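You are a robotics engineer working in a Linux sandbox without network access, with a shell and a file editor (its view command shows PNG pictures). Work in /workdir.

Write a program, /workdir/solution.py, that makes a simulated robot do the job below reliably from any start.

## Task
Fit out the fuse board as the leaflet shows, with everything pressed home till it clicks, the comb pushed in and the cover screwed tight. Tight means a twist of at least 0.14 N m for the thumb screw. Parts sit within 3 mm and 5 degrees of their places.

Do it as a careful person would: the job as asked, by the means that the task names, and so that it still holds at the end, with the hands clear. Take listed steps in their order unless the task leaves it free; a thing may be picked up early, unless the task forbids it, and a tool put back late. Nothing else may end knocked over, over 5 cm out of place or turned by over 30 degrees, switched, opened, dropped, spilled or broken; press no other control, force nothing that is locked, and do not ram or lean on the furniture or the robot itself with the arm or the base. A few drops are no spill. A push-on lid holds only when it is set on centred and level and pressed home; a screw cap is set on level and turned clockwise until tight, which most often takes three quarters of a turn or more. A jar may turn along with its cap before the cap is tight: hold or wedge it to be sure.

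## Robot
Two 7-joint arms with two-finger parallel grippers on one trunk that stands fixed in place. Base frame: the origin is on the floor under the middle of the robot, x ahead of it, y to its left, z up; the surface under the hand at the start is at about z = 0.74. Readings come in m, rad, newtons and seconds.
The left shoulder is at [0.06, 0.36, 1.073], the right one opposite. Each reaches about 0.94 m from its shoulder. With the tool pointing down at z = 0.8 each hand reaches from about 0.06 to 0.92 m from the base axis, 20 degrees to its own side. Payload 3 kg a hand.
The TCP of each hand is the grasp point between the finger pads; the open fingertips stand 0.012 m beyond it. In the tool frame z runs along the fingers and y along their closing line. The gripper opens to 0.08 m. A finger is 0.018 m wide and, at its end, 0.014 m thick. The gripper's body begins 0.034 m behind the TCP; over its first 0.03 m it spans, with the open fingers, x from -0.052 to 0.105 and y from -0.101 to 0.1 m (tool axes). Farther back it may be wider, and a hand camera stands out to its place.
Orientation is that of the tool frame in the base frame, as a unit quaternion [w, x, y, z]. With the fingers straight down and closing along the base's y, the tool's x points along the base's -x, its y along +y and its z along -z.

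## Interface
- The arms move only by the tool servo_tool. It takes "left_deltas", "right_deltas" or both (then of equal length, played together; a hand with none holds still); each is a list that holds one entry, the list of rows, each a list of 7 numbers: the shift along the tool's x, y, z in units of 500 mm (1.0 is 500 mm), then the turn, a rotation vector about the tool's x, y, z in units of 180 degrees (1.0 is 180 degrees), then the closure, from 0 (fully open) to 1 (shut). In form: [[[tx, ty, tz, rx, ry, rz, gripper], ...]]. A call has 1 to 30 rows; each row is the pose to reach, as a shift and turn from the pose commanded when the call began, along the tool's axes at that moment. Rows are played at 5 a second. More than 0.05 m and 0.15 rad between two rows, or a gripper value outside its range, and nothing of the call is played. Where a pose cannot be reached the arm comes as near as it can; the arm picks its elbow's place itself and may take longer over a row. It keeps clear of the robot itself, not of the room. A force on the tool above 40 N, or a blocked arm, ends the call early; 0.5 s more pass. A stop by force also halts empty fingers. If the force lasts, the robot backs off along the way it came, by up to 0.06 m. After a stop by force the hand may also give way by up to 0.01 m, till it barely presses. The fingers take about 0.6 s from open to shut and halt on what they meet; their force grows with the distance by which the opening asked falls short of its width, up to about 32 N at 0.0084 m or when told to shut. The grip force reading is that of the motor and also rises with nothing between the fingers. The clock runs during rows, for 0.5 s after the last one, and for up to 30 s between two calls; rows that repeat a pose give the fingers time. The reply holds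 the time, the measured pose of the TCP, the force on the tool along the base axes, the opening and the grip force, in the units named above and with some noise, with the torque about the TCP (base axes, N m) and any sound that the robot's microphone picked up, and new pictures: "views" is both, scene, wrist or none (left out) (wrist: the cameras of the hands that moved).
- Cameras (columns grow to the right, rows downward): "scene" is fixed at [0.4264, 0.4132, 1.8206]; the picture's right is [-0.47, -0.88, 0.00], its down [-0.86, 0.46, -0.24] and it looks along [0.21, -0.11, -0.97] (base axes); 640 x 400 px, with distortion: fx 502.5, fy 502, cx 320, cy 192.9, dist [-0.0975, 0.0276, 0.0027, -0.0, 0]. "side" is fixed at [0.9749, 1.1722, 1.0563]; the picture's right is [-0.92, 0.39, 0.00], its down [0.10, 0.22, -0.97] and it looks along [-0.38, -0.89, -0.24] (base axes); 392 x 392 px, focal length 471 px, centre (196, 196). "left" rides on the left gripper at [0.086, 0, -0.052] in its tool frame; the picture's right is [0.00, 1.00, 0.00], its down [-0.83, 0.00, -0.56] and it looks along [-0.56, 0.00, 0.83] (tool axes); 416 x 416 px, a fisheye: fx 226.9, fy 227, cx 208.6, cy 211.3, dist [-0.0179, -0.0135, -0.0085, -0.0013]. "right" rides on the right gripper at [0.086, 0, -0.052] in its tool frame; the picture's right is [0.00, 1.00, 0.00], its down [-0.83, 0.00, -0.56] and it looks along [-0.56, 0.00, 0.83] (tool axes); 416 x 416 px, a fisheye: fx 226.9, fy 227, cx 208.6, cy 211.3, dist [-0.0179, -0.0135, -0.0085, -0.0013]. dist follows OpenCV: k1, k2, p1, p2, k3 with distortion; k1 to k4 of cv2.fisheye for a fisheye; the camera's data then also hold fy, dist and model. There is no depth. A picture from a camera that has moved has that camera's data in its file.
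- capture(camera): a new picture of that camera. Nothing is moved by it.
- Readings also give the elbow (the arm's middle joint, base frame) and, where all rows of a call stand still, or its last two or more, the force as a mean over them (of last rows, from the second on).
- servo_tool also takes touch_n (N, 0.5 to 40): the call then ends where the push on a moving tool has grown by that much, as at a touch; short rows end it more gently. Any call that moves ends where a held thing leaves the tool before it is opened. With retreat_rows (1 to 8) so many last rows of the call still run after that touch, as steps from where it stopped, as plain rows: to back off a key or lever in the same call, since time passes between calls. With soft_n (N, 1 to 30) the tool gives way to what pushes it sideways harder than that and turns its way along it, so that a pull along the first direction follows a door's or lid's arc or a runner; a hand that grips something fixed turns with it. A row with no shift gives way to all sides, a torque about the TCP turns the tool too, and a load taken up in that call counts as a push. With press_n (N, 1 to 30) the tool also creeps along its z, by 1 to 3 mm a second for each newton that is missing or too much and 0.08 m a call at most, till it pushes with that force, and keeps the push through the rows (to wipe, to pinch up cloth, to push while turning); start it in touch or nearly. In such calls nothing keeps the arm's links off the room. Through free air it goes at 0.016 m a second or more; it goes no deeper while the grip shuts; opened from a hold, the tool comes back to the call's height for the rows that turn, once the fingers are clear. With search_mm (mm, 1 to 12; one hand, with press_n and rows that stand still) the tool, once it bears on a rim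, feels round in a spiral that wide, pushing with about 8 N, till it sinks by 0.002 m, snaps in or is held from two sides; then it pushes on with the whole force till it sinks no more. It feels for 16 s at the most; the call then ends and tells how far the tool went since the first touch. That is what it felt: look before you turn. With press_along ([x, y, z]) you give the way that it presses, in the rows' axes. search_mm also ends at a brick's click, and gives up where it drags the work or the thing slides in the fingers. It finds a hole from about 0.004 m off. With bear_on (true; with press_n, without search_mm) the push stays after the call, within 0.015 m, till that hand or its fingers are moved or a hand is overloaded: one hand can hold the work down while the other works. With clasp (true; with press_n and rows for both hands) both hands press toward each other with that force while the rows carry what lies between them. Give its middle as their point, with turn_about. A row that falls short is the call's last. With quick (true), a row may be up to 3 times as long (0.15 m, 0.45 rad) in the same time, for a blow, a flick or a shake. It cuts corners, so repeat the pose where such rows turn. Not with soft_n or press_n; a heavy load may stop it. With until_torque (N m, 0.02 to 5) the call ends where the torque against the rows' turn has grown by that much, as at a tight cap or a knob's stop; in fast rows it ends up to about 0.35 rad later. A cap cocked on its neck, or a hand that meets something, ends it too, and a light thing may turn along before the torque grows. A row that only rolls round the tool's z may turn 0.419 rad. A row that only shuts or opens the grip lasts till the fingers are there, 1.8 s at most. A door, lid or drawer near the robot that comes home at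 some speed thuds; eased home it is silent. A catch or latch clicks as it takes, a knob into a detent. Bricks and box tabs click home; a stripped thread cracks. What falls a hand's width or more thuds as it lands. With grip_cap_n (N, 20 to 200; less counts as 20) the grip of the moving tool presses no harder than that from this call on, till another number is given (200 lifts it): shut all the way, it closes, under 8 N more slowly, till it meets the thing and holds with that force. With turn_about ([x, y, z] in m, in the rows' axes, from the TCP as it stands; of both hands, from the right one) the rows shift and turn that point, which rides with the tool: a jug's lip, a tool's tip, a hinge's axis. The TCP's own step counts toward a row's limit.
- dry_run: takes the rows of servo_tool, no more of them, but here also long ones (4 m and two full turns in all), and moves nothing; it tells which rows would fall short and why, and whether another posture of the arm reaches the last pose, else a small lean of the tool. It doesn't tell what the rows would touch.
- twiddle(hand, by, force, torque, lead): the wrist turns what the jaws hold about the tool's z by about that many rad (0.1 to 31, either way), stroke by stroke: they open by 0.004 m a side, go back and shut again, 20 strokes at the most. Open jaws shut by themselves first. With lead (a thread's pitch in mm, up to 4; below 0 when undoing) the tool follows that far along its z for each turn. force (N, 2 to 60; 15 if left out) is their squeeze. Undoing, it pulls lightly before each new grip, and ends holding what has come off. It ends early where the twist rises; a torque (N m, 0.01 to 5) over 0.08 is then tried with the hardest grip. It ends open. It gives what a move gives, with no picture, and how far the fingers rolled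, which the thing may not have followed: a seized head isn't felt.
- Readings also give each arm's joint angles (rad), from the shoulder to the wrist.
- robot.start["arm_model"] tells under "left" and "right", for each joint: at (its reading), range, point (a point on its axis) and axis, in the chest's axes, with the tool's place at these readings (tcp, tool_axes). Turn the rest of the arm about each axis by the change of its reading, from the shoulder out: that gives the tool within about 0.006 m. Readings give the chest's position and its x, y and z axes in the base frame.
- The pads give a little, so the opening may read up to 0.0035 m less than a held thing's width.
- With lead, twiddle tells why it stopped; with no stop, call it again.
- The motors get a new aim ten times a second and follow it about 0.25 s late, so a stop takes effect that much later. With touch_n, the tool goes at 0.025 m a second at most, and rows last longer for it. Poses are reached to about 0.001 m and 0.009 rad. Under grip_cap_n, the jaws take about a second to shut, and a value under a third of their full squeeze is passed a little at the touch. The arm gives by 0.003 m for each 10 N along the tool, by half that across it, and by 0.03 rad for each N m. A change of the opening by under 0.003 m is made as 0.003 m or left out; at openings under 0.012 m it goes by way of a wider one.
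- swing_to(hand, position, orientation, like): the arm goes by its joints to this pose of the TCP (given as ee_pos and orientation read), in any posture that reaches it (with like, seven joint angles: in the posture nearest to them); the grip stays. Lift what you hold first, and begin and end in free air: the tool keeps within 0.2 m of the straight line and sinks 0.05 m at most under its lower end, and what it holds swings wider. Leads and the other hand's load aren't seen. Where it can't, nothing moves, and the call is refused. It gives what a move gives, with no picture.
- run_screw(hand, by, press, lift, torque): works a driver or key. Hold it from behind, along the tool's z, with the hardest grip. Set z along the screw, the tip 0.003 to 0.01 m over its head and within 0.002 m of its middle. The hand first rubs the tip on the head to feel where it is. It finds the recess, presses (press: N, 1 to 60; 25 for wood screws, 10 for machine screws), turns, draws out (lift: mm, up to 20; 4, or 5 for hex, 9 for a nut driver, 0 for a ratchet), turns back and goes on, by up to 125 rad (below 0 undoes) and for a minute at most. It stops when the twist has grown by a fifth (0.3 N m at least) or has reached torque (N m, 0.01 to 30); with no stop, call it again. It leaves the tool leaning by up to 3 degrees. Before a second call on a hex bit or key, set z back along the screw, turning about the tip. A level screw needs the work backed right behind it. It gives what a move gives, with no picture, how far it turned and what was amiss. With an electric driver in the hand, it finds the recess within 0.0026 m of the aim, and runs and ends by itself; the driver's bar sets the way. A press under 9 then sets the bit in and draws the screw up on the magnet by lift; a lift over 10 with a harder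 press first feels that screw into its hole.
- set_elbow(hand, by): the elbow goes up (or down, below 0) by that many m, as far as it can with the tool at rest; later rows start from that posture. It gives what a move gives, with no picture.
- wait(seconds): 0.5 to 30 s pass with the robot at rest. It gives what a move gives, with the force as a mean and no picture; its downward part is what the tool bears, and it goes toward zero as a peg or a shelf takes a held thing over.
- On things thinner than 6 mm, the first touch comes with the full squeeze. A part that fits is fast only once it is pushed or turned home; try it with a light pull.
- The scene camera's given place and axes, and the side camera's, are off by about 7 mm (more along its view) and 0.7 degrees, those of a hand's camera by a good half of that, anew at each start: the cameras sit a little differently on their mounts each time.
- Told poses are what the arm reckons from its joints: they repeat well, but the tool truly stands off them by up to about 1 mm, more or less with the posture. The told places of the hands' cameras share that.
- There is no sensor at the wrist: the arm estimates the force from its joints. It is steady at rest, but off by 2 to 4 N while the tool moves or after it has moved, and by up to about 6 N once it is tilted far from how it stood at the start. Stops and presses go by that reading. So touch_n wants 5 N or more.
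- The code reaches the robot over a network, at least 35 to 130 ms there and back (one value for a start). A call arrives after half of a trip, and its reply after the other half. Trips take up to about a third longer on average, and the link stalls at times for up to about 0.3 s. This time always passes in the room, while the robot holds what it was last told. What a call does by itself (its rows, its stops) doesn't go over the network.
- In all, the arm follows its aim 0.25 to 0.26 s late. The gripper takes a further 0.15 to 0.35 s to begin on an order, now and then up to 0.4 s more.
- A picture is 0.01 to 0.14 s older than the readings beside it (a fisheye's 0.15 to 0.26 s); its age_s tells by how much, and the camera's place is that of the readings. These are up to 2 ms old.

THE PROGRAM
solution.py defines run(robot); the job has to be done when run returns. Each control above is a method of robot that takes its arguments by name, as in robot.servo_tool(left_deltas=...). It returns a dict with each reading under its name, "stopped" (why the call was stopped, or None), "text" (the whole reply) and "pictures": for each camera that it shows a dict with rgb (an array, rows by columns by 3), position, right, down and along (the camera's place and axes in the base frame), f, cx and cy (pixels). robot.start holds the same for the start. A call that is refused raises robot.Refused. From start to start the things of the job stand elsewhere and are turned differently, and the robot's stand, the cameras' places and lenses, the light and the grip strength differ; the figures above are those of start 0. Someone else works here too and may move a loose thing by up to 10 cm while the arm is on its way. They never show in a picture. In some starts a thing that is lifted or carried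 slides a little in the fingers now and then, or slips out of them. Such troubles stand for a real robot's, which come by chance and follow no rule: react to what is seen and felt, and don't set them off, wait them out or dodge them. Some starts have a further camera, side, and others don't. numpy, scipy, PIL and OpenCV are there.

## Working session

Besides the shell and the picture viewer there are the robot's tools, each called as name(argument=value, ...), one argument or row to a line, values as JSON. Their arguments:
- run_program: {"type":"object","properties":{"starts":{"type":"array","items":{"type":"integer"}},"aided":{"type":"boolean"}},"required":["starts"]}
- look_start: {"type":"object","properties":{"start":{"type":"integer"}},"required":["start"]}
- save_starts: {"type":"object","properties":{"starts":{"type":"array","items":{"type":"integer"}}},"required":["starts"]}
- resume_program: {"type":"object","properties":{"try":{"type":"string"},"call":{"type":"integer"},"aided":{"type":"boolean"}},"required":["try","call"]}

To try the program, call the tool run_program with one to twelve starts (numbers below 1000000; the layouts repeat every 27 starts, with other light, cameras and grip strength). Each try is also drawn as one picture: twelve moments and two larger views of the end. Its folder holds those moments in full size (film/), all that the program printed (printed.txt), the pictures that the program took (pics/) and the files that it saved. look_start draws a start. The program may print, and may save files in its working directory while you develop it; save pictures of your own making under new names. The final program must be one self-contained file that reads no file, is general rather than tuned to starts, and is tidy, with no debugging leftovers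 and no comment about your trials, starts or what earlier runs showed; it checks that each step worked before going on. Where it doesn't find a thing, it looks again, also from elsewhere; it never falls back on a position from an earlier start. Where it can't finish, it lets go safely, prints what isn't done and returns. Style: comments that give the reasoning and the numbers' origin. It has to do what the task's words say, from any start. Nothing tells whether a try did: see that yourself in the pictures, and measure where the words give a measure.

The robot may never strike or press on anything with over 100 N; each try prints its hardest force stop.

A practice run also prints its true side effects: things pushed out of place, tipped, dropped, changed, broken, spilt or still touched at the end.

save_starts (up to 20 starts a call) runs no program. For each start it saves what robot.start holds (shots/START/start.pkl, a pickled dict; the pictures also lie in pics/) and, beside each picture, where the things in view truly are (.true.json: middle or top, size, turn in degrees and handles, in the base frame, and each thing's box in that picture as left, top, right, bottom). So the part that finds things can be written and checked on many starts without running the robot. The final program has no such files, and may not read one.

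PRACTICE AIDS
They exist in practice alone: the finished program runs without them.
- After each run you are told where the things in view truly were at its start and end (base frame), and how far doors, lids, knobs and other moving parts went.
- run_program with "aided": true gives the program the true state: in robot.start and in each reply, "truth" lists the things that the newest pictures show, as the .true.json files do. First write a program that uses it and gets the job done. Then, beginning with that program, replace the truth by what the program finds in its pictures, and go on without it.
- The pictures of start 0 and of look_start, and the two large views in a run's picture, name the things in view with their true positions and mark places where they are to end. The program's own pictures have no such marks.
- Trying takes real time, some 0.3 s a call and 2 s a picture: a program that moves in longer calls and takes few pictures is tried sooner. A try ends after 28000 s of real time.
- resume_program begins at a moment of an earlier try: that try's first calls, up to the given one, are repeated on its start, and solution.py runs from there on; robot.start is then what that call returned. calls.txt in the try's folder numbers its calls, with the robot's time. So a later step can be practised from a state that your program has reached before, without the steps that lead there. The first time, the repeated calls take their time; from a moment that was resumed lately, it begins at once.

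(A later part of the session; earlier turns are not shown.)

```bash
cd /workdir; cat src/80_job.py
```

```text
# --------------------------------------------------------------------------------------
# The job. Each step starts from what is known now, so a setback only costs a few more steps.
# --------------------------------------------------------------------------------------

STEPS = 30  # for one part, before the job is given up; three are enough when all goes well
PUSH = 30  # N; the task says that push fits take up to about 25
TORQUE = 0.2  # N m; tight is 0.14, and the arm's estimate is good to about 0.04
THREAD_PITCH = 0.7  # mm
EMPTY = 1.5 * MM  # an opening under that holds nothing: the thinnest thing is a pin of 2.6 mm


class Job(Scene):
    def __init__(self, robot):
        super().__init__(robot)
        self.stalls = 0  # how often the part has not gone in since it was last gripped
        self.loans = 0  # how often it has been handed over since it was last picked up

    def work(self):
        for _ in range(2):
            if self.bench is None:
                self.attempt(self.survey)
        for part in self.parts if self.bench else []:
            for _ in range(STEPS):
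                if not part.home:
                    self.attempt(self.step, part)
            if not part.home:
                return
            note("HOME", part.name, save=self)

    def attempt(self, step, *arguments):
        """Notes what the hands still hold, brings them apart and above the things, and takes a step."""
        try:
            if self.held and self.arm.opening < EMPTY:
                self.held.pose = self.arm.pose @ self.in_hand
                self.held.lose("has slipped out")
                self.held = None
            if self.lent and self.helper.opening < EMPTY:
                self.lent.pose = self.helper.pose @ self.in_helper
                self.lent.lose("has slipped out")
                self.lent = None
            if self.held and self.arm.clicked:
                self.let_go(self.arm.pose @ self.in_hand)
            self.part_hands()
            self.rise()
            step(*arguments)
        except (Setback, self.robot.Refused) as setback:
            print(f"Setback: {setback}")

    def step(self, part):
        if self.lent:
            self.take_back(self.lent)
        elif self.box.pose is None:
            self.find_again(self.box)
        elif self.held:
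            self.deliver(self.held is part and self.stalls < 2)
        elif part.pose is None:
            self.find_again(part)
        elif lost := [p for p in self.missing() if p.guess is not None]:
            # Where it lies, it could be in the way. If it does not show now, its turn will come.
            self.review(lost[0].middle())
            lost[0].guess = None
        elif isinstance(part, Screw) and self.turning_room(self.box.pose) < 8 * MM:
            self.slide_box()
        elif part.is_in_place() and self.stalls < 2:
            self.finish(part)
        else:
            self.fetch(part)

    def stand_clear(self):
        """Sets down what the hands may still hold, and takes them well away from the work."""
        for _ in range(4):
            if self.lent:
                self.attempt(self.put_away, self.lent)
            elif self.held:
                self.attempt(self.deliver, False)
        self.attempt(self.rise, OVER_LEAFLET)

    # Fetching

    def is_in_box(self, part):
        return (abs(apply(inverse(self.box.pose), part.middle())[:2]) < self.box.shape.high[:2]).all()

    def fetch(self, part):
        """Picks up the part or, where another one is in the way, that one."""
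        others = [p for p in self.known(part) if p.loose]
        strays = [p for p in others if self.is_in_box(p)]
        if strays:
            mover = strays[0]
            hold = plan(self, mover, anywhere(self, mover))
        else:
            alike = [p for p in others if p.kind == part.kind and not self.is_in_box(part)]
            mover, hold = part, self.easiest([part] + alike)
        self.reserved = []
        for _ in range(3):
            if hold.blocker:
                hand = hand_shape(round(hold.opening / MM))
                self.reserved += [(hand, T @ hold.grasp) for T in (mover.pose @ hold.roll, hold.target)]
                mover = hold.blocker
                hold = plan(self, mover, anywhere(self, mover))
        note("plan", mover.name, hold=hold.width and (round(float(hold.cost), 1), mm(hold.grasp), round(hold.opening * 1e3), round(apart(hold.roll, np.eye(4))[1] / DEG), hold.blocker and hold.blocker.name))
        if hold.grasp is None or hold.blocker or len(mover.tried) > 2:
            return self.drag(mover)
        if isinstance(mover, Cover):
            self.look_at_box()  # the cover will hide it
        tool = mover.pose @ hold.roll @ hold.grasp
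        try:
            self.pick(mover, hold)
        except Setback:
            mover.tried.append(tool)
            raise

    def easiest(self, alike):
        """Of parts that are alike, the first one swaps with the easiest. Returns its Hold."""
        part, holds = alike[0], []
        for other in alike:
            hold = plan(self, other, seats(part))
            if hold.cost > REGRIP:
                # For a handover, it is enough if the part can be lifted as it lies.
                lifted = [(HANDOVER, other.pose)] if other.lendable else []
                hold = plan(self, other, seats(part) + stopovers(self, other, other.rests) + lifted)
            holds.append(hold)
        hold, other = min(zip(holds, alike), key=lambda pair: pair[0].cost)
        part.pose, other.pose, part.tried, other.tried = other.pose, part.pose, other.tried, part.tried
        return hold._replace(blocker=other) if hold.blocker is part else hold

    def pick(self, part, hold):
        arm, views, planned, grasp = self.arm, [], part.pose, hold.roll @ hold.grasp
        arm.set_opening(hold.opening)
        self.travel(self.above(part.pose @ grasp))
        for height in (25 * MM, 0):
            views.append(self.look())
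            self.measure(part, views)
            if np.linalg.norm(apply(planned, part.shape.middle) - part.middle()) > 6 * MM:
                return  # too far off for the room that was planned with
            if self.descend(shift(z=height) @ part.pose @ grasp) > 2.5 * MM:
                raise part.lose("is not as free as it seemed")
        if not arm.seize(hold.width):
            raise part.lose("did not come between the fingers")
        self.held, self.in_hand, self.stalls, self.loans, part.tried = part, inverse(hold.grasp), 0, 0, []

    def drag(self, part):
        """Wipes a part out of its corner with the fingertips."""
        arm = self.arm
        tool, step = plan_drag(self, part)
        note("drag", part.name, tool=mm(tool), step=step * 1e3)
        arm.set_opening(0)
        try:
            self.travel(self.above(tool))
            if self.descend(shift(z=-6 * MM) @ tool, 6) < 12 * MM:
                arm.wipe(step)
                part.pose = shift(*step) @ part.pose
        finally:
            part.lose("has been dragged")
            part.tried = []

    # Turning a part round between the hands

    def part_hands(self):
        """Takes the hand that has no part away from the other one, and the idle right hand to its own side."""
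        spare, other = (self.arm, self.helper) if self.lent else (self.helper, self.arm)
        offset = apply(inverse(spare.pose), other.pose[:3, 3])
        if np.linalg.norm(offset) < 0.13:
            spare.release()
            spare.follow([spare.pose @ shift(z=offset[2]) @ BACK])
        rest = shift(*self.helper.points[0, :2], OVER_LEAFLET) @ shift(0.3, -0.1) @ DOWN
        if not self.lent and apart(spare.pose, rest)[0] > 0.05:
            spare.move(shift(z=OVER_LEAFLET - spare.pose[2, 3]) @ spare.pose)
            spare.move(*spare.route(rest))

    def lend(self, part, loan):
        """Lets the right hand take the held part."""
        helper, grasp = self.helper, inverse(self.in_hand)
        self.loans += 1
        T = meeting(self, grasp, loan.grasp)
        self.travel(T @ grasp)
        self.look()
        helper.set_opening(loan.opening)
        helper.move(*helper.route(T @ loan.grasp @ BACK))
        helper.move(T @ loan.grasp, touch_n=10)
        if not helper.seize(loan.width):
            raise Setback(f"the {part.name} did not come between the right hand's fingers")
        self.lent, self.in_helper, self.held, self.stalls = part, inverse(loan.grasp), None, 0

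    def take_back(self, part):
        """Takes the part from the right hand with a grip that fits its place."""
        arm, helper, grasp = self.arm, self.helper, inverse(self.in_helper)
        hold = beside(part, final_ways(self, part), Hold(0, grasp, opening=helper.opening + MM + 2 * LET_GO))
        note("take back", hold=hold.width and (round(float(hold.cost), 1), mm(hold.grasp), round(hold.opening * 1e3)))
        self.stalls += 1
        if hold.grasp is None or self.stalls > 3:
            return self.put_away(part)
        planned, views = meeting(self, hold.grasp, grasp), []
        arm.set_opening(hold.opening)
        self.travel(planned @ hold.grasp @ BACK)
        helper.move(*helper.route(planned @ grasp))
        things = self.solids() + [(hand_shape(round(helper.opening / MM)), helper.pose)]
        for back in (70 * MM, 28 * MM, 0):
            views.append(self.look())
            merit, T = self.find_held(Search(views, things), part.shape, helper.pose, helper.pose @ self.in_helper, LENT)
            note("lent", merit=merit, moved=mm(inverse(planned @ hold.grasp) @ T @ hold.grasp))
            snap(views, part.shape, T, things)
            if merit < FOUND:
                raise Setback(f"the {part.name} does not show in the right hand")
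            self.in_helper = inverse(helper.pose) @ T
            distance, angle = apart(planned @ hold.grasp, T @ hold.grasp)
            if distance > 5 * MM or angle > 6 * DEG:
                return  # too far off for the room that was planned with
            arm.move(T @ hold.grasp @ shift(z=-back), touch_n=10)
        if not arm.seize(hold.width):
            raise Setback(f"the {part.name} did not come between the fingers")
        self.held, self.in_hand, self.lent, self.stalls = part, inverse(hold.grasp), None, 0

    def put_away(self, part):
        """The right hand, upright, sets down what the left one cannot take back."""
        helper, room = self.helper, Room(self.known())
        part.pose = helper.pose @ self.in_helper
        for _, T in sorted(stopovers(self, part, [(0, DOWN @ self.in_helper)]), key=lambda target: target[0]):
            tool = T @ inverse(self.in_helper)
            if helper.posture(tool) is not None and room.cost(helper.opening + MM + 2 * LET_GO, tool) < BLOCKER:
                self.rise(OVER_LEAFLET)
                self.travel(self.viewpoint(self.arm.points[0] + (0.3, 0.1, 0), OVER_LEAFLET - BENCH, 0))
                helper.move(*helper.route(shift(z=helper.pose[2, 3] - tool[2, 3]) @ tool))
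                helper.follow([shift(z=-3 * MM) @ tool], touch_n=6)
                helper.release()
                part.pose, self.lent, self.stalls = T, None, 0
                raise part.lose("could not be taken back, and has been set down")
        raise NoWay("the right hand has no place to set the part down")

    # Delivering

    def deliver(self, into_box):
        """Takes the held part to its place or, if this grip does not allow that, to where it can get another."""
        part, arm = self.held, self.arm
        part.pose = arm.pose @ self.in_hand
        cost, target = self.best_target(seats(part) if into_box else [])
        fits = cost < np.inf
        if not fits:
            cost, target = self.best_target(stopovers(self, part, part.rests))
        if not fits and cost > HANDOVER and into_box and part.lendable and self.loans < 3:
            loan = plan_loan(self, part, Hold(0, inverse(self.in_hand), opening=arm.opening + MM + 2 * LET_GO))
            note("loan", hold=loan.width and (round(float(loan.cost), 1), mm(loan.grasp), round(loan.opening * 1e3)))
            if loan.grasp is not None:
                return self.lend(part, loan)
        if not fits:
            # As a last resort it is set down just as it hangs under the upright hand.
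            target = self.best_target(anywhere(self, part) + stopovers(self, part, [(10, DOWN @ self.in_hand)]))[1]
        if target is None:
            raise NoWay(f"there is no place to set the {part.name} down")
        try:
            if fits:
                self.insert(part, inverse(self.box.pose) @ target)
            else:
                self.set_down(part, target)
        except NoWay:
            part.tried.append(target @ inverse(self.in_hand))
            self.stalls += 1
            raise

    def best_target(self, targets):
        """The cheapest of several (cost, pose) for the part as it is held, with the hand's cost added."""
        room = Room(self.known(), tight=0.3 * MM)
        best = np.inf, None
        for cost, T in targets:
            tool = T @ inverse(self.in_hand)
            cost += lean_cost(tool[:3, :3]) + 2 * self.held.failures(tool)
            if cost < best[0]:
                crowding = room.cost(self.arm.opening + MM + 2 * LET_GO, tool)
                cost += np.inf if crowding >= BLOCKER else crowding + reach_cost(self, tool)
                if cost < best[0]:
                    best = cost, T
        return best

    def let_go(self, T):
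        """Opens the fingers a little. The part is expected to come to rest at this pose."""
        self.held.pose, self.held = T, None
        self.arm.release()
        self.rise()

    def set_down(self, part, T):
        tool = T @ inverse(self.in_hand)
        self.travel(self.above(tool))
        self.look()
        if self.descend(shift(z=-3 * MM) @ tool, 6) > 8 * MM:
            self.reserved.append((part.shape, T))
            raise Setback(f"something is in the way of the {part.name}")
        T = self.arm.pose @ self.in_hand
        note("set down", part.name, at=mm(T))
        # It tips over onto the face that is nearest to the bench.
        lie = max(part.lies, key=lambda lie: lie[2, :3] @ T[2, :3])
        tilt = Rotation.align_vectors([UP], [T[:3, :3] @ lie[2, :3]])[0].as_matrix()
        self.let_go(on_spot(part.shape, apply(T, part.shape.middle) * (1, 1, 0), pose(turn=tilt) @ T))
        self.stalls = 0
        if np.trace(tilt) < 2.99:
            part.lose("has tipped over")

    def insert(self, part, entry):
        """Lowers the held part to `entry`, a pose in the box's frame, and lets it go there."""
        arm, box = self.arm, self.box

        def foot(T):
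            return apply(T, part.shape.corners)[:, 2].min()

        def tool(x, z):
            return box.pose @ shift(x, 0, z) @ entry @ inverse(self.in_hand)

        def proud():
            return foot(arm.pose @ self.in_hand) - foot(box.pose @ entry)

        fall = foot(box.pose @ entry) - part.place()[2, 3]
        self.travel(self.above(tool(part.aside * MM, 0)))
        views = []
        for x in (part.aside * MM, 0):
            views.append(self.look())
            if not isinstance(part, Cover):
                self.measure(box, views)
            # On the step to the side it may meet its neighbour a little early, which is a good guide.
            if self.descend(tool(x, part.poise * MM - fall)) > 3 * MM:
                raise self.stall(part)
        self.descend(tool(0, 0 if fall > 2 * MM else -4 * MM), 6)
        note("lowered", proud=proud() * 1e3, entry=mm(inverse(part.seat) @ entry), at=mm(inverse(part.place()) @ arm.pose @ self.in_hand))
        if proud() > 2.5 * MM:
            self.look()
            arm.feel_round(2.5)
            note("felt", proud=proud() * 1e3, at=mm(inverse(part.place()) @ arm.pose @ self.in_hand))
            if proud() > 2.5 * MM:
                raise self.stall(part)
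            if part.aside and not arm.clicked:
                # Feeling round drags the box along, and takes the part along its row.
                self.measure(box, [self.look()])
                self.descend(tool(0, 1.5 * MM))
                self.descend(tool(0, -4 * MM), 6)
        twin = max(part.twins, key=lambda twin: np.trace(inverse(part.seat) @ entry @ twin))
        if part.clicks and apart(entry @ twin, part.seat)[1] < DEG:
            arm.press(PUSH)
            note("pressed", clicked=arm.clicked)
        if isinstance(part, Cover):
            # Feeling round drags the box along; it now stands under the cover.
            box.pose = shift(*((arm.pose @ self.in_hand)[:3, 3] - part.place()[:3, 3]) * (1, 1, 0)) @ box.pose
        self.let_go(part.place() @ inverse(twin))

    def stall(self, part):
        """Counts a failure to go in. After the second one, the box is looked at from all sides."""
        self.stalls += 1
        if self.stalls > 1:
            self.box.lose("may not be as it seems")
        return Setback(f"the {part.name} did not go in")

    # Pushing home

    def finish(self, part):
        if isinstance(part, Screw):
            self.tighten(part)
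        elif isinstance(part, Comb):
            self.push_comb(part)
        elif isinstance(part, Cover):
            self.check_cover(part)
        elif not self.arm.clicked:
            self.press_home(part)
        part.join_box()
        self.stalls, self.arm.clicked = 0, False

    def hover(self, tools, opening):
        """Goes above the best of several poses in the box's frame, and returns that one."""
        room = Room([self.leaflet], tight=0.3 * MM)
        costs = [room.cost(opening, self.box.pose @ T) + reach_cost(self, self.box.pose @ T) for T in tools]
        if min(costs) >= BLOCKER:
            raise NoWay("the hand has no room over the box")
        self.arm.set_opening(opening)
        self.travel(self.above(self.box.pose @ tools[np.argmin(costs)]))
        return tools[np.argmin(costs)]

    def confirm(self, part, T):
        """Looks whether the part is at this pose in the box, and measures both."""
        views = [self.look()]
        part.pose = self.box.pose @ T
        self.measure(self.box, views)
        part.pose = self.box.pose @ T
        self.measure(part, views)
        note("confirm", part.name, offset=mm(part.offset()))
        if not part.is_in_place():
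            raise part.lose("is not in its place")

    def press_home(self, part):
        """Presses a part down with the fingertips."""
        arm, box = self.arm, self.box
        height, turn, opening = part.thumb
        T = inverse(box.pose) @ part.pose
        # The fingertips stand 12 mm beyond the TCP.
        tool = self.hover([part.seat @ shift_mm(part.aside / 2, 0, height + 12) @ spin(z=(turn + half) * DEG) @ DOWN
                           for half in (0, 180)], opening * MM)
        self.confirm(part, T)
        self.descend(shift(z=-5 * MM) @ box.pose @ tool, 6)
        note("touch", tool=mm(inverse(box.pose @ tool) @ arm.pose))
        if arm.pose[2, 3] > (box.pose @ tool)[2, 3] - 3 * MM:
            arm.press(PUSH)
        proud = arm.pose[2, 3] - (box.pose @ tool)[2, 3]
        note("fingertips", proud=proud * 1e3)
        self.rise()
        # A part that has clicked unheard lies 1.5 mm lower than one that has not.
        if not arm.clicked and not -2 * MM < proud < (0.5 if part.clicks else 1.5) * MM:
            self.stalls += 1
            raise part.lose("did not go home")

    def push_comb(self, comb):
        """Slides the comb along the ribs till its pins are in the breakers."""
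        box = self.box
        T = inverse(box.pose) @ comb.pose
        # One finger goes down behind the comb and the other outside the wall. The hand leans
        # back from the toggles; its finger's outer face is then 34 mm ahead of the TCP.
        tool = self.hover([shift_mm(way(7), -111, 35) @ spin(x=10 * DEG) @ spin(z=half) @ DOWN for half in (0, np.pi)],
                          40 * MM)
        self.confirm(comb, T)
        if self.descend(box.pose @ tool) > 3 * MM:
            raise comb.lose("is in the finger's way")
        self.descend(box.pose @ shift_mm(y=29) @ tool)
        note("pushed", at=mm(inverse(box.pose @ tool) @ self.arm.pose))
        self.descend(box.pose @ shift_mm(y=23) @ tool)
        self.rise()
        self.confirm(comb, comb.seat)
        if comb.offset()[1, 3] < -1.5 * MM:
            raise Setback("the comb is not fully in")

    def check_cover(self, cover):
        """With the cover counted as a piece of the box, pictures from both ends have to fit it."""
        box, shape = self.box, self.box.shape
        cover.join_box()
        try:
            self.look_at_box()
        except Setback:
            cover.guess = box.guess @ cover.seat
            raise
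        finally:
            box.shape, cover.home = shape, False

    # The screws

    def turning_room(self, T):
        """With the box at this pose: the least room of a hand that turns over a corner of it.

        The hand's body sweeps a circle of 108 mm, 118 mm above the bench, that has to miss the
        leaflet. Upright it reaches 0.8 m from the shoulder.
        """
        corners = apply(T, np.array([(x, y, 118) for x, y in CORNERS]) * MM)
        circle = np.array([spin(z=k * 10 * DEG)[:3, 0] for k in range(36)]) * 108 * MM
        swept = apply(inverse(self.leaflet.pose), (corners[:, None] + circle).reshape(-1, 3))
        reach = np.linalg.norm(corners[:, :2] - self.arm.points[0, :2], axis=1)
        return min(self.leaflet.shape.distances(swept).min(), 0.8 - reach.max())

    def slide_box(self):
        """Draws the box by the breakers' noses just far enough for the hand to turn the screws."""
        arm, box = self.arm, self.box
        others = Relief(self.solids(box), 3 * MM)
        steps = sorted((shift_mm(x, y) for x, y in itertools.product(range(-150, 151, 5), repeat=2)),
                       key=lambda T: np.linalg.norm(T[:2, 3]))
        rim = box.shape.corners[:8]
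        step = next((T for T in steps if self.turning_room(T @ box.pose) > 18 * MM
                     and self.bench.margin(apply(T @ box.pose, rim)).min() > 0
                     and others.headroom(box.shape, box.pose[:3, :3], (T @ box.pose)[None, :3, 3])[0] > -MM), None)
        note("slide", step=None if step is None else mm(step), room=self.turning_room(box.pose) * 1e3)
        if step is None:
            raise Setback("there is no room to turn the screws")
        tool = self.hover([shift_mm(z=78.5) @ spin(z=half) @ DOWN for half in (0, np.pi)], 56 * MM)
        self.measure(box, [self.look()])
        if self.descend(box.pose @ tool) > 2 * MM:
            raise box.lose("is not as free as it seemed")
        arm.grip(0)
        start = arm.pose
        try:
            self.descend(step @ start, 20)
        finally:
            box.pose = arm.pose @ inverse(start) @ box.pose
            box.pose = shift(*box.pose[:2, 3], BENCH) @ spin(z=heading(box.pose))
            arm.grip(56 * MM)
        self.rise()
        self.look_at_box()

    def tighten(self, screw):
        arm, box = self.arm, self.box
        T = inverse(box.pose) @ screw.pose
        # The pads take the knob's upper 8 mm and end 6 mm above the cover.
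        tool = self.hover([screw.seat @ shift_mm(z=35) @ spin(z=turn * DEG) @ DOWN for turn in range(0, 360, 45)], 28 * MM)
        self.confirm(screw, T)
        if self.descend(box.pose @ shift(z=screw.offset()[2, 3] / 2) @ tool) > 2 * MM:
            raise screw.lose("is in the fingers' way")
        # A stop counts when the next call, too, stops before it has made a whole stroke.
        stops, turned = 0, 0
        for _ in range(8):
            rolled, tight = arm.twiddle(25, TORQUE, THREAD_PITCH)
            stops, turned = stops + 1 if tight and (not stops or rolled < 2) else int(tight), turned + rolled
            if stops == 2:
                break
        self.rise()
        if stops < 2:
            raise screw.lose("turns without getting tight")
        # After fewer than its six turns it may have jammed: then the picture has to show it low.
        if turned < 5 * 2 * np.pi:
            self.confirm(screw, screw.seat)


def run(robot):
    job = Job(robot)
    job.work()
    job.stand_clear()
    left = [part.name for part in job.parts if not part.home]
    print("Not done: " + ", ".join(left) if left else "The fuse board is fitted out.")
```

```bash
cd /workdir; cat src/75_plan.py src/70_scene.py
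```

```text
# --------------------------------------------------------------------------------------
# Choosing grips.
# --------------------------------------------------------------------------------------

LEANS = np.array([0, -10, 10, -20, 20, -32, 32, -45, 45, -58, 58]) * DEG
PLAYS = (7 * MM, 0), (4 * MM, 0.3), (2.5 * MM, 0.8)  # between an open finger and its part, with the cost
TIGHT = 1 * MM  # the hand is placed to within that
BACK = shift(z=-0.14)  # from this far back, a hand can roll without touching the other one
# Costs are in one currency: 1 is about as bad as leaning the tool by 25 degrees.
REGRIP = 4  # for setting a part down on its way, to take it another way round
BLOCKER = 5  # for first taking another part out of the way
HANDOVER = 8  # for lending a part to the right hand, to take it back another way round

# `grasp` is the tool in the part's frame, once the fingers have rolled the part by `roll`.
# `target` is the pose that it can then be brought to.
Hold = collections.namedtuple("Hold", "cost grasp width opening roll target blocker", defaults=[None] * 6)


def lean_cost(axes):
    """For a tool with these axes: upright is best, and the fingers have to close sideways."""
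    lean = np.arccos(np.clip(-axes[..., 2, 2], -1, 1))
    return np.where((lean < 60 * DEG) & (abs(axes[..., 2, 1]) < 0.6), (lean / (30 * DEG)) ** 2 + 0.5 * lean, np.inf)


def reach_cost(scene, tool):
    """For the arm's posture at this pose and on the way down to it."""
    postures = [scene.arm.posture(T) for T in (tool, scene.above(tool))]
    if any(joints is None for joints in postures):
        return np.inf
    # The forearm and the wrist, about 65 mm in radius, have to stay clear of the things too.
    elbow, wrist = scene.arm.forward(postures[0])[1][3:5]
    links = np.linspace(elbow, wrist, 8)
    near = scene.solids() if links[:, 2].min() < scene.cruise() + 0.065 else [(scene.leaflet.shape, scene.leaflet.pose)]
    if min(links[:, 2].min() - BENCH, *(s.distances(apply(inverse(T), links)).min() for s, T in near)) < 0.065:
        return np.inf
    return 4 * max(0, 0.8 - min(joints[3] for joints in postures))


class Room:
    """The room for the hand among some things. The loose ones, but for one, could be taken away."""

    def __init__(self, things, but=None, tight=TIGHT):
        self.tight = tight
        self.loose = [t for t in things if t.loose and t is not but]
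        self.levels = [(Relief([(t.shape, t.pose) for t in some], gap), cost) for some, gap, cost in (
            ([t for t in things if t is not but], 3.5 * MM, 1), (things, tight, BLOCKER),
            ([t for t in things if t not in self.loose], tight, np.inf))]

    def costs(self, opening, axes, places):
        hand = hand_shape(round(opening / MM))
        costs = np.zeros(len(places))
        for relief, cost in self.levels:
            open_ = np.flatnonzero(costs > 0) if cost > BLOCKER else np.arange(len(places))
            costs[open_[relief.headroom(hand, axes, places[open_]) < self.tight]] = cost
        return costs

    def cost(self, opening, tool):
        return self.costs(opening, tool[:3, :3], tool[None, :3, 3])[0]

    def blocker(self, opening, tool):
        """The loose thing that is most in the way of the hand at this pose, if any."""
        if self.cost(opening, tool) < BLOCKER:
            return None
        hand = hand_shape(round(opening / MM))
        return min(self.loose, key=lambda t: Relief([(t.shape, t.pose)], TIGHT).headroom(
            hand, tool[:3, :3], tool[None, :3, 3])[0])


def approaches(part, T, rolls=(0,)):
    """For a part at this pose, per direction of the tool: its axes, the part's width, places with
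    their costs, and the roll. Central and upright grips cost least, and one that has failed more.

    Closing fingers can roll a thin part by a few degrees, so the hand need not be square to it.
    """
    up = T[2, :3]
    for faces, side, lean in itertools.product(part.faces, SIDES, LEANS):
        axes, middle = faces.axes(-up, side, lean), shift(*faces.points.mean(0))
        lever = np.linalg.norm(np.cross(faces.points - part.shape.middle, up), axis=1)
        costs = faces.cost + faces.costs(axes, part.shape) + (lever - lever.min()) / (15 * MM)
        usable = np.isfinite(costs)
        for angle in rolls if faces.width < 25 * MM else (0,):
            roll = middle @ spin(*angle * DEG * unit(np.cross(faces.closing, up))) @ inverse(middle)
            tool = T @ roll @ pose(part.shape.middle, axes)
            cost = abs(angle) / 6 + lean_cost(tool[:3, :3])
            if usable.any() and np.isfinite(cost):
                yield axes, faces.width, faces.points[usable], costs[usable] + cost + 2 * part.failures(tool), roll


def seats(part):
    """(cost, pose) of each way in which the part may be let go at its place."""
    return [(cost, part.place() @ entry @ twin) for cost, entry in part.entries for twin in part.twins]


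def on_spot(shape, spot, turn):
    """The pose of a shape that is turned this way and touches the bench, with its middle over the spot."""
    T = pose(spot, turn[:3, :3]) @ shift(*-shape.middle)
    return shift(z=BENCH - apply(T, shape.corners)[:, 2].min()) @ T


def stopovers(scene, part, rests):
    """(cost, pose) of the part on the bare bench, in each of several (cost, turn) and on two spots:
    well clear of all things, far from the edge, easy to reach, and near where it is."""
    bench, shape, size = scene.bench, part.shape, (scene.bench.SIZE,) * 2
    free = Relief(scene.solids(part) + scene.reserved, bench.STEP).at(bench.points) == 0
    # The leaflet hides what is behind it.
    free &= apply(inverse(scene.leaflet.pose), bench.points)[:, 1] < 0
    maps = np.float32(np.dstack([ndimage.distance_transform_edt(free.reshape(size)) * bench.STEP, bench.room.reshape(size)]))
    reach = np.linalg.norm(bench.points[:, :2] - scene.arm.points[0, :2], axis=1)
    effort = 0.7 * np.maximum(abs(reach - 0.58) - 0.14, 0) + 0.06 * np.linalg.norm(bench.points - part.middle(), axis=1)
    targets = []
    for (cost, rest), yaw in itertools.product(rests, range(0, 360, 90)):
        turn = spin(z=heading(bench.frame) + yaw * DEG) @ rest
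        cells = np.rint(apply(turn, shape.skin[0] - shape.middle)[:, :2] / bench.STEP).astype(int)
        half = abs(cells).max()
        footprint = np.zeros((2 * half + 1,) * 2, np.uint8)
        footprint[tuple((cells + half).T)] = 1
        clear, room = cv2.erode(maps, footprint).reshape(-1, 2).T
        # The hand's body reaches 0.1 m to the sides.
        worth = np.where(np.minimum(clear, room) > 0, clear.clip(0, 0.1) + 2 * room.clip(0, 0.04) - effort, -np.inf)
        for extra in (0, 0.5):
            if worth.max() > -np.inf:
                spot = bench.points[worth.argmax()]
                targets.append((REGRIP + cost + extra, on_spot(shape, spot, turn)))
                worth[np.linalg.norm(bench.points - spot, axis=1) < 0.08] = -np.inf
    return targets


def anywhere(scene, part):
    """The stopovers of a part that only has to be out of the way: it may lie on any side."""
    return stopovers(scene, part, part.rests + [(3, lie) for lie in part.lies[1:]])


def plan(scene, part, targets):
    """The best Hold to bring a part to one of several (cost, pose). If there is none, its cost is endless."""
    if not part.keyed:
        # A round part can be gripped at any turn: one pair of its faces is set level and square to the arm.
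        axis, reach = part.pose[:3, 2], part.pose[:3, 3] - scene.arm.points[0]
        across = unit(np.cross(axis, reach if abs(axis[2]) > 0.95 else UP))
        part.pose = pose(part.pose[:3, 3], np.c_[across, np.cross(axis, across), axis])
    ways = list(approaches(part, part.pose, (0, -20, 20)))
    here, there = Room(scene.known(), part), Room(scene.known(part))

    @functools.cache
    def pick(i):
        """Per place of a direction: its cost with the room around it, and the best opening."""
        axes, width, points, costs, roll = ways[i]
        T = part.pose @ roll
        if reach_cost(scene, T @ pose(points[costs.argmin()], axes)) == np.inf:
            return costs + np.inf, None
        where = T[:3, :3] @ axes, apply(T, points)
        openings = np.minimum([width + 2 * play for play, _ in PLAYS], 0.08)
        room = np.array([here.costs(opening, *where) + extra for opening, (_, extra) in zip(openings, PLAYS)])
        # On their way to the faces, the fingers may not meet anything either.
        return costs + np.maximum(room.min(0), there.costs(width + 4 * MM, *where)), openings[room.argmin(0)]

    best = Hold(np.inf)
    extras, turns = np.array([extra for extra, _ in targets]), np.array([T[:3, :3] for _, T in targets])
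    bounds = np.array([costs.min() + extras + lean_cost(turns.reshape(-1, 3, 3) @ axes) for axes, _, _, costs, _ in ways])
    for i, k in zip(*np.unravel_index(bounds.argsort(None), (len(ways), len(targets)))):
        least = bounds[i, k]
        if least >= best.cost - 0.2:
            break
        (axes, width, points, plain, roll), (costs, openings), T = ways[i], pick(i), targets[k][1]
        costs = costs + least - plain.min()
        hopeful = np.flatnonzero(costs < best.cost)
        if len(hopeful):
            costs = costs[hopeful] + there.costs(width + 2 * LET_GO, T[:3, :3] @ axes, apply(T, points[hopeful]))
            j = hopeful[costs.argmin()]
            grasp = pose(points[j], axes)
            if costs.min() < best.cost:
                cost = costs.min() + reach_cost(scene, part.pose @ roll @ grasp) + reach_cost(scene, T @ grasp)
                if cost < best.cost:
                    best = Hold(cost, grasp, width, openings[j], roll, T)
    if best.grasp is None:
        return best
    tool = part.pose @ best.roll @ best.grasp
    return best._replace(blocker=here.blocker(best.opening, tool) or there.blocker(best.width + 4 * MM, tool)
                         or there.blocker(best.width + 2 * LET_GO, best.target @ best.grasp))


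def gaps(opening, axes, places, shape, T):
    """How far a hand with these axes stays from a shape at T, at each of the places."""
    hand, there = hand_shape(round(opening / MM)), inverse(T)
    mine = apply(there, places[:, None] + hand.points[::3] @ axes.T)
    its = (apply(T, shape.points[::3]) - places[:, None]) @ axes
    return np.minimum(*(s.distances(points.reshape(-1, 3)).min(0).reshape(len(places), -1).min(1)
                        for s, points in ((shape, mine), (hand, its))))


def beside(part, ways, *others):
    """The cheapest Hold, of ways like those of `approaches`, that leaves room for the other hand
    in each of these Holds. Both hands come from above, so they point 75 to 145 degrees apart."""
    best = Hold(np.inf)
    for axes, width, points, costs in sorted(ways, key=lambda way: way[3].min()):
        if all(np.cos(146 * DEG) < axes[:, 2] @ other.grasp[:3, 2] < np.cos(74 * DEG) for other in others):
            opening = min(width + 2 * PLAYS[0][0], 0.08)
            hands = [(hand_shape(round(other.opening / MM)), other.grasp, 3 * TIGHT) for other in others]
            for shape, T, least in hands + [(part.shape, np.eye(4), 0)]:
                points, costs = points[costs < best.cost], costs[costs < best.cost]
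                if len(costs):
                    gap = gaps(opening, axes, points, shape, T) - least
                    costs = np.where(gap > 0, costs + np.maximum(0, 3 * MM - gap) / (3 * MM), np.inf)
            if len(costs) and costs.min() < best.cost:
                best = Hold(costs.min(), pose(points[costs.argmin()], axes), width, opening)
    return best


def final_ways(scene, part):
    """Like `approaches`, for the grips with which the part can be put in its place."""
    room, ways = Room(scene.known(part)), []
    for extra, T in seats(part):
        for axes, width, points, costs, _ in approaches(part, T):
            crowding = room.costs(width + 2 * LET_GO, T[:3, :3] @ axes, apply(T, points))
            if crowding.min() < BLOCKER:
                points, costs = points[crowding < BLOCKER], (costs + crowding)[crowding < BLOCKER]
                ways.append((axes, width, points, costs + extra + reach_cost(scene, T @ pose(points[costs.argmin()], axes))))
    return sorted(ways, key=lambda way: way[3].min())


def plan_loan(scene, part, first):
    """The right hand's best Hold on a part that the left hand has in one Hold and needs in another."""
    ways = []
    for faces, side, turn in itertools.product(part.faces, SIDES, np.arange(0, 360, 22.5)):
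        axes = faces.axes(np.roll(faces.closing, 1), side, turn * DEG)
        lever = np.linalg.norm(faces.points - part.shape.middle, axis=1)
        ways.append((axes, faces.width, faces.points, faces.costs(axes, part.shape) + lever / (50 * MM)))
    best, least = Hold(np.inf), beside(part, ways, first).cost
    for axes, width, points, costs in final_ways(scene, part):
        if least + costs.min() < best.cost - 0.5:
            last = Hold(costs.min(), pose(points[costs.argmin()], axes), width, min(width + 2 * PLAYS[0][0], 0.08))
            loan = beside(part, ways, first, last)
            if loan.cost + last.cost < best.cost:
                best = loan._replace(cost=loan.cost + last.cost)
    return best


def meeting(scene, left, right):
    """A pose of a part over the bench at which hands with these grasps lean toward each other."""
    points, leaflet = scene.bench.points + (scene.cruise() + 0.1 - BENCH) * UP, scene.leaflet
    # Both arms are at ease half a metre ahead. If it should fall, it has to land on the bench.
    spot = points[np.argmax(scene.bench.margin(points).clip(-1, 0.15) - 0.5 * np.linalg.norm(points[:, :2] - (0.5, 0), axis=1)
                            + leaflet.shape.distances(apply(inverse(leaflet.pose), points))[0].clip(0, 0.22))]
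    down, across = unit(left[:3, 2] + right[:3, 2]), unit(right[:3, 2] - left[:3, 2])
    level = pose(turn=[np.cross(down, across), across, -down]) @ shift(*-(left[:3, 3] + right[:3, 3]) / 2)
    relief = Relief(scene.solids(), 5 * MM)
    for tilt, yaw in itertools.product((0, 15, -15, 30, -30), (0, -25, 25)):
        T = shift(*spot) @ spin(z=yaw * DEG) @ spin(y=tilt * DEG) @ level
        if all(arm.posture(tool) is not None and relief.headroom(hand_shape(80), tool[:3, :3], tool[None, :3, 3])[0] > 5 * MM
               for arm, grasp in ((scene.arm, left), (scene.helper, right)) for tool in (T @ grasp, T @ grasp @ BACK)):
            return T
    raise NoWay("the hands cannot meet")


def plan_drag(scene, part):
    """For a part that cannot be gripped: a pose of the shut fingers on its top, and a step toward more room."""
    shape, T, hand = part.shape, part.pose, hand_shape(0)
    others, own = Relief(scene.solids(part), TIGHT), Relief([(shape, T)], 0.25 * MM)
    ways = np.array([spin(z=k * 22.5 * DEG)[:3, 0] for k in range(16)])
    around = part.middle() + np.concatenate([ways * (shape.radius + gap) for gap in (-0.01, 0.01, 0.03)])

    def cost(step):
< truncated lines 264-332 >
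...height that clears all but the leaflet. A part that has fallen may lie on top of the others."""
        tops = [apply(T, shape.corners)[:, 2].max() for shape, T in self.solids(self.leaflet)]
        return max([FULL] + tops + [FULL + p.shape.radius for p in self.missing() if p.guess is not None]) + 13 * MM

    def above(self, tool, level=None):
        """The tool raised or lowered so that all that moves with it is just above the things, or a level."""
        level = level or self.cruise()
        return shift(z=level - min(apply(T, s.corners)[:, 2].min() for s, T in self.body(tool))) @ tool

    def is_free(self, tool, relief):
        return all(relief.headroom(shape, T[:3, :3], T[None, :3, 3])[0] > 2 * MM for shape, T in self.body(tool))

    def rise(self, level=None):
        goal = self.above(self.arm.pose, level)
        if goal[2, 3] > self.arm.pose[2, 3] + 3 * MM:
            self.arm.follow([goal], stride=0.02)

    def travel(self, goal):
        """Goes to a pose above the things, bending the way round the leaflet where needed."""
        route = [max(T, self.above(T), key=lambda X: X[2, 3]) for T in self.arm.route(goal)[:-1]] + [goal]
        wide, narrow = (Relief(self.solids(), gap) for gap in (12 * MM, 1 * MM))
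        if not self.is_free(goal, narrow):
            raise NoWay("the hand has no room at a pose")
        bulge = np.sqrt(np.sin(np.pi * np.arange(1, len(route) + 1) / len(route)).clip(0))
        away = -self.leaflet.pose[:3, 1] if self.leaflet.pose is not None else UP
        for relief, detour in itertools.product((wide, narrow), (0, 0.03, 0.06, 0.1, 0.15)):
            way = [shift(*(share * detour * away)) @ T for share, T in zip(bulge, route)]
            if all(self.is_free(T, relief) for T in way[:-1]):
                return self.arm.move(*way)
        raise NoWay("there is no free way")

    def descend(self, goal, force=8):
        """Goes to a pose among the things, feeling its way. Returns how far it stayed short."""
        stopped = self.arm.follow([goal], touch_n=force)
        if stopped and "changed by as much" not in stopped:
            raise Setback(stopped)
        return np.linalg.norm(goal[:3, 3] - self.arm.pose[:3, 3])

    # Looking

    def look(self):
        """A picture from where the hand is. It also shows whether a held part has slid."""
        picture = self.robot.capture(camera="left")["pictures"]["left"]
        hand = [(hand_shape(round(self.arm.opening / MM), False), self.arm.pose)]
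        if self.held:
            self.check_hold(View(self.camera, picture, hand))
        return View(self.camera, picture, hand + self.body(self.arm.pose)[1:])

    def look_from(self, tools, count=99):
        """Pictures from so many of the poses as can be reached."""
        views = []
        for tool in tools:
            if len(views) < count:
                with contextlib.suppress(NoWay):
                    self.travel(max(tool, self.above(tool), key=lambda T: T[2, 3]))
                    views.append(self.look())
        return views

    def viewpoint(self, point, height, turn):
        """A tool pose above a point, drawn in to where the arm is at ease."""
        shoulder = self.arm.points[0, :2]
        bearing = np.arctan2(*(point[:2] - shoulder)[::-1])
        radius = np.clip(np.linalg.norm(point[:2] - shoulder), 0.37, 0.76)
        return shift(*shoulder, BENCH + height) @ spin(z=bearing) @ shift(x=radius) @ spin(z=turn) @ DOWN

    def overview(self, turn):
        """Pictures of all that the left arm can reach, from above the leaflet's top."""
        stops = (0.45, 30), (0.7, 22), (0.7, 0), (0.45, 0), (0.45, -30), (0.45, -55), (0.7, -45), (0.7, -22)
        points = [self.arm.points[0] + spin(z=bearing * DEG)[:3, 0] * radius for radius, bearing in stops]
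        return self.look_from([self.viewpoint(point, 0.34, turn) for point in points])

    def look_round(self, point):
        """Pictures of a place from four sides; from higher up where the leaflet is in the way."""
        views = []
        for turn in (np.array([-135, -45, 45, 135]) + self.chance.uniform(-10, 10, 4)) * DEG:
            # The camera looks ahead of the fingers, so the hand stands back a little.
            views += self.look_from([self.viewpoint(point, height, turn) @ shift(x=back) for height, back in
                                     ((0.16, 0.04), (0.16, 0), (0.24, 0.04), (0.24, 0), (0.34, 0))], 1)
        return views

    def look_at_box(self):
        """Measures the box from over each end, as the hand stands when it holds the cover."""
        stops = (100, 90), (-100, 90), (0, 0), (0, 180)
        self.measure(self.box, self.look_from(
            [self.box.pose @ shift_mm(x, -10, 130) @ spin(z=turn * DEG) @ DOWN for x, turn in stops], 2))

    def measure(self, thing, views):
        """Refines a thing's pose by new pictures. If they do not show it there, it is lost."""
        search = Search(views, self.solids(thing))
        merit, T = search.relocate(thing.shape, thing.pose)
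        note("measure", thing.name, merit=merit, edges=search.edge_support(thing.shape, T), moved=mm(inverse(thing.pose) @ T))
        snap(views, thing.shape, T, self.solids(thing))
        # The box fills the picture, so its colours fit even when it has been moved: edges decide.
        if merit < FOUND or thing is self.box and search.edge_support(thing.shape, T) < 0.3:
            raise thing.lose("is not where it was")
        thing.pose = T

    def find_held(self, search, shape, tool, expected, slack):
        """The merit and the pose of a shape between the pads of the hand at `tool`."""
        def settle(T):
            T = fit(shape, T, [layer.view for layer in search.layers], search.known, slack, tool)
            return search.merit(shape, T), T

        # It keeps its place unless another one fits clearly better.
        merit, T = settle(expected)
        turns = (0,) if search.edge_support(shape, T) > 0.45 else (0, -35, 35, -70, 70)
        slid = [settle(search.polish(shape, tool @ spin(y=turn * DEG) @ inverse(tool) @ expected, [2, 4, 0], tool))
                for turn in turns]
        return max([(merit + 0.12, T)] + slid, key=lambda found: found[0])

    def check_hold(self, view):
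        """Finds the held part between the fingers. If it has slid, the step has to be thought over."""
        shape, tool = self.held.shape, self.arm.pose
        search, expected = Search([view], self.solids()), tool @ self.in_hand
        merit, T = self.find_held(search, shape, tool, expected, GRIPPED)
        distance, angle = apart(*(X @ shift(*shape.middle) for X in (expected, T)))
        (before, _, shown), (after, _, _) = (view.find(apply(inverse(view.pose) @ X, shape.points)) for X in (expected, T))
        drift = np.median(np.linalg.norm(after - before, axis=1)[shown]) if shown.any() else 0
        note("hold", self.held.name, merit=merit, edges=search.edge_support(shape, T), drift=drift, moved=mm(inverse(tool) @ T @ inverse(self.in_hand)))
        snap([view], shape, T, search.known)
        # One picture tells a small part's pose only to 3 pixels, or to 3 mm and 4 degrees: under
        # that, the pose from before the grip is the better one.
        has_slid = drift > 3 and (distance > 3 * MM or angle > 4 * DEG)
        if has_slid or isinstance(self.held, Cover):
            self.in_hand = inverse(tool) @ T
        if has_slid:
            raise Setback(f"the {self.held.name} has slid in the fingers")

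    # Finding

    def on_bench(self, points):
        """Whether points are over the bench. The leaflet is left out, as it shows pictures of the parts."""
        local = apply(inverse(self.leaflet.pose), points)
        return (self.bench.margin(points) > 0) & ((local[..., 1] < 15 * MM) | (abs(local[..., 0]) > self.leaflet.shape.high[0]))

    def survey(self):
        """Finds the box, calibrates the camera on it, and then finds everything else."""
        box, leaflet = self.box, self.leaflet
        self.rise(OVER_LEAFLET)
        self.camera.error, views = np.eye(4), []
        for turn in (0, 90 * DEG, -60 * DEG):
            box.pose = leaflet.pose = None
            views += self.overview(turn)
            balance(self.camera, views)
            search = Search(views)
            search.set_region(np.array([0.7, 0.3]), 0.55, 0.27, 12 * MM)
            merits = []
            for thing in (box, leaflet):
                merit, thing.pose = search.find(thing.shape, thing.lies, lambda points: points[..., 0] > 0)
                search.explain(thing.shape, thing.pose)
                merits.append(merit)
            note("survey", merits=np.round(merits, 2).tolist())
            if min(merits) > FOUND:
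                break
        else:
            raise Setback("the box or the leaflet was not found")

        # x, y, z in the box's frame, the tool's turn, and its lean about its x and y.
        stops = ((0, -60, 340, 90, 0, 0), (0, -10, 170, 90, 0, 0), (0, -20, 130, 170, 0, 0), (0, -20, 130, 10, 0, 0),
                 (0, -30, 135, 90, 25, 0), (0, -30, 135, 90, -25, 0), (0, -60, 130, 90, 0, 25), (0, 0, 130, 90, 0, -20))
        close = self.look_from([box.pose @ shift_mm(x, y, z) @ spin(z=turn * DEG) @ DOWN @ spin(x=a * DEG, y=b * DEG)
                                for x, y, z, turn, a, b in stops])
        box.pose = calibrate(self.camera, box.shape, box.pose, close, self.solids(box))
        self.measure(box, close)
        search = Search(views + close, self.solids(leaflet))
        leaflet.pose = search.refine(leaflet.shape, leaflet.pose, LYING)
        search.explain(leaflet.shape, leaflet.pose)
        self.bench = Bench(search, box.pose)
        self.find_standing(search)
        self.bench = Bench(search, box.pose)

    def find_standing(self, search):
        """Finds the parts that stand on the bench; large ones first, as they could hide small ones."""
        def order(part):
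            return isinstance(part, Plug), part.shape.mark == PAINT["grey"], -np.prod(part.shape.high - part.shape.low)

        search.set_region(self.box.middle(), 0.52, 0.085, 4 * MM)
        merit, T = search.find(rack_shape(RACK_HOLES), FACES[:1], self.on_bench)
        note("found rack", merit=merit, at=mm(T))
        # These pictures are from far off, and each find is looked at again before it is gripped.
        if merit > FOUND / 2:
            self.rack.pose = T
            search.explain(rack_shape(RACK_HOLES), T)
            for screw, x in zip((p for p in self.parts if isinstance(p, Screw)), RACK_HOLES):
                screw.pose = T @ shift_mm(x, 0, 6)
        for part in sorted((p for p in self.parts if not isinstance(p, Screw)), key=order):
            merit, T = search.find(part.shape, FACES[:1], self.on_bench)
            note("found", part.name, merit=merit, at=mm(T))
            if merit > FOUND / 2:
                part.pose = T
                search.explain(part.shape, T)

    def seek(self, search, thing, point):
        """The merit and the pose of a thing that may have fallen anyhow near this point."""
        def judged(T):
            T = search.refine(shape, T, LOOSE)
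            return search.merit(shape, T), T

        def best():
            return max(found, key=lambda f: f[0])

        shape = thing.shape
        search.set_region(point, 0.22, 0.15, max(4 * MM, shape.radius / 20))
        merit, T = search.find(shape, thing.lies, self.on_bench)
        if not thing.loose:
            return merit, T
        # Flat on the bench is the likeliest, and is measured best. It may also be about where it
        # was, or lie on something, or lean against it.
        found = [(merit + 0.08, T), judged(search.relocate(shape, thing.guess)[1])]
        levels = round(LEVELS * 4 * MM / search.step)
        if best()[0] < SURE:
            found.append(search.find(shape, thing.lies, self.on_bench, levels))
        if best()[0] < LIKELY:
            search.set_region(apply(best()[1], shape.middle), shape.radius + 0.04, 0.15, search.step)
            found.append(search.find(shape, slants(), self.on_bench, levels))
        T = best()[1]
        found += [judged(T @ turn) for turn in look_alikes(shape)]
        note("seek", thing.name, found=[(round(m, 2), mm(T).tolist()) for m, T in found if m > best()[0] - 0.25])
        return best()

    def review(self, point):
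        """Looks round a point, checks the known things there, and seeks those that are missing."""
        views = self.look_round(point)
        keep(self, views, point)
        parts = [p for p in self.parts if not p.home and p is not self.held]
        # Large things come first, as they hide and carry the small ones.
        for things in ([p for p in parts if isinstance(p, Cover)], [self.box], [p for p in parts if not isinstance(p, Cover)]):
            search = Search(views, self.solids(*things))
            # Nothing else looks like the box, and it has to be found even if it is half hidden.
            enough = 0.7 * FOUND if self.box in things else FOUND
            for thing in things:
                if thing.pose is not None and search.shows(thing.shape, thing.pose):
                    merit, thing.pose = search.relocate(thing.shape, thing.pose)
                    note("review", thing.name, merit=merit)
                    if merit < enough:
                        thing.lose("has been moved")
            for thing in things:
                if thing.pose is not None:
                    search.explain(thing.shape, thing.pose)
            for thing in things:
                if thing.pose is None and thing.guess is not None and np.linalg.norm((thing.middle() - point)[:2]) < 0.25:
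                    merit, T = self.seek(search, thing, point)
                    snap(views, thing.shape, T, search.known, 4)
                    if merit > enough:
                        thing.pose, thing.guess = T, None
                        search.explain(thing.shape, T)

    def find_again(self, thing):
        """Looks for a thing where it was last, and then all over the bench."""
        def untried(points):
            return np.all([self.on_bench(points)] + [np.linalg.norm(points[..., :2] - place[:2], axis=-1) > 0.08
                                                     for place in thing.not_at], 0)

        last = thing.guess
        if last is not None:
            self.review(thing.middle())
        if thing.pose is None:
            search = Search(self.overview(self.chance.uniform(-1.5, 1.5)), self.solids())
            search.set_region(self.bench.points.mean(0), 0.55, 0.1, max(4 * MM, thing.shape.radius / 20))
            levels = 3 if isinstance(thing, Screw) else 1  # it may stand in the rack
            thing.guess = search.find(thing.shape, thing.lies, untried, levels)[1]
            thing.not_at.append(thing.middle())
            self.review(thing.middle())
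        if thing.pose is None:
            thing.guess = last
            raise Setback(f"the {thing.name} was not found")
```

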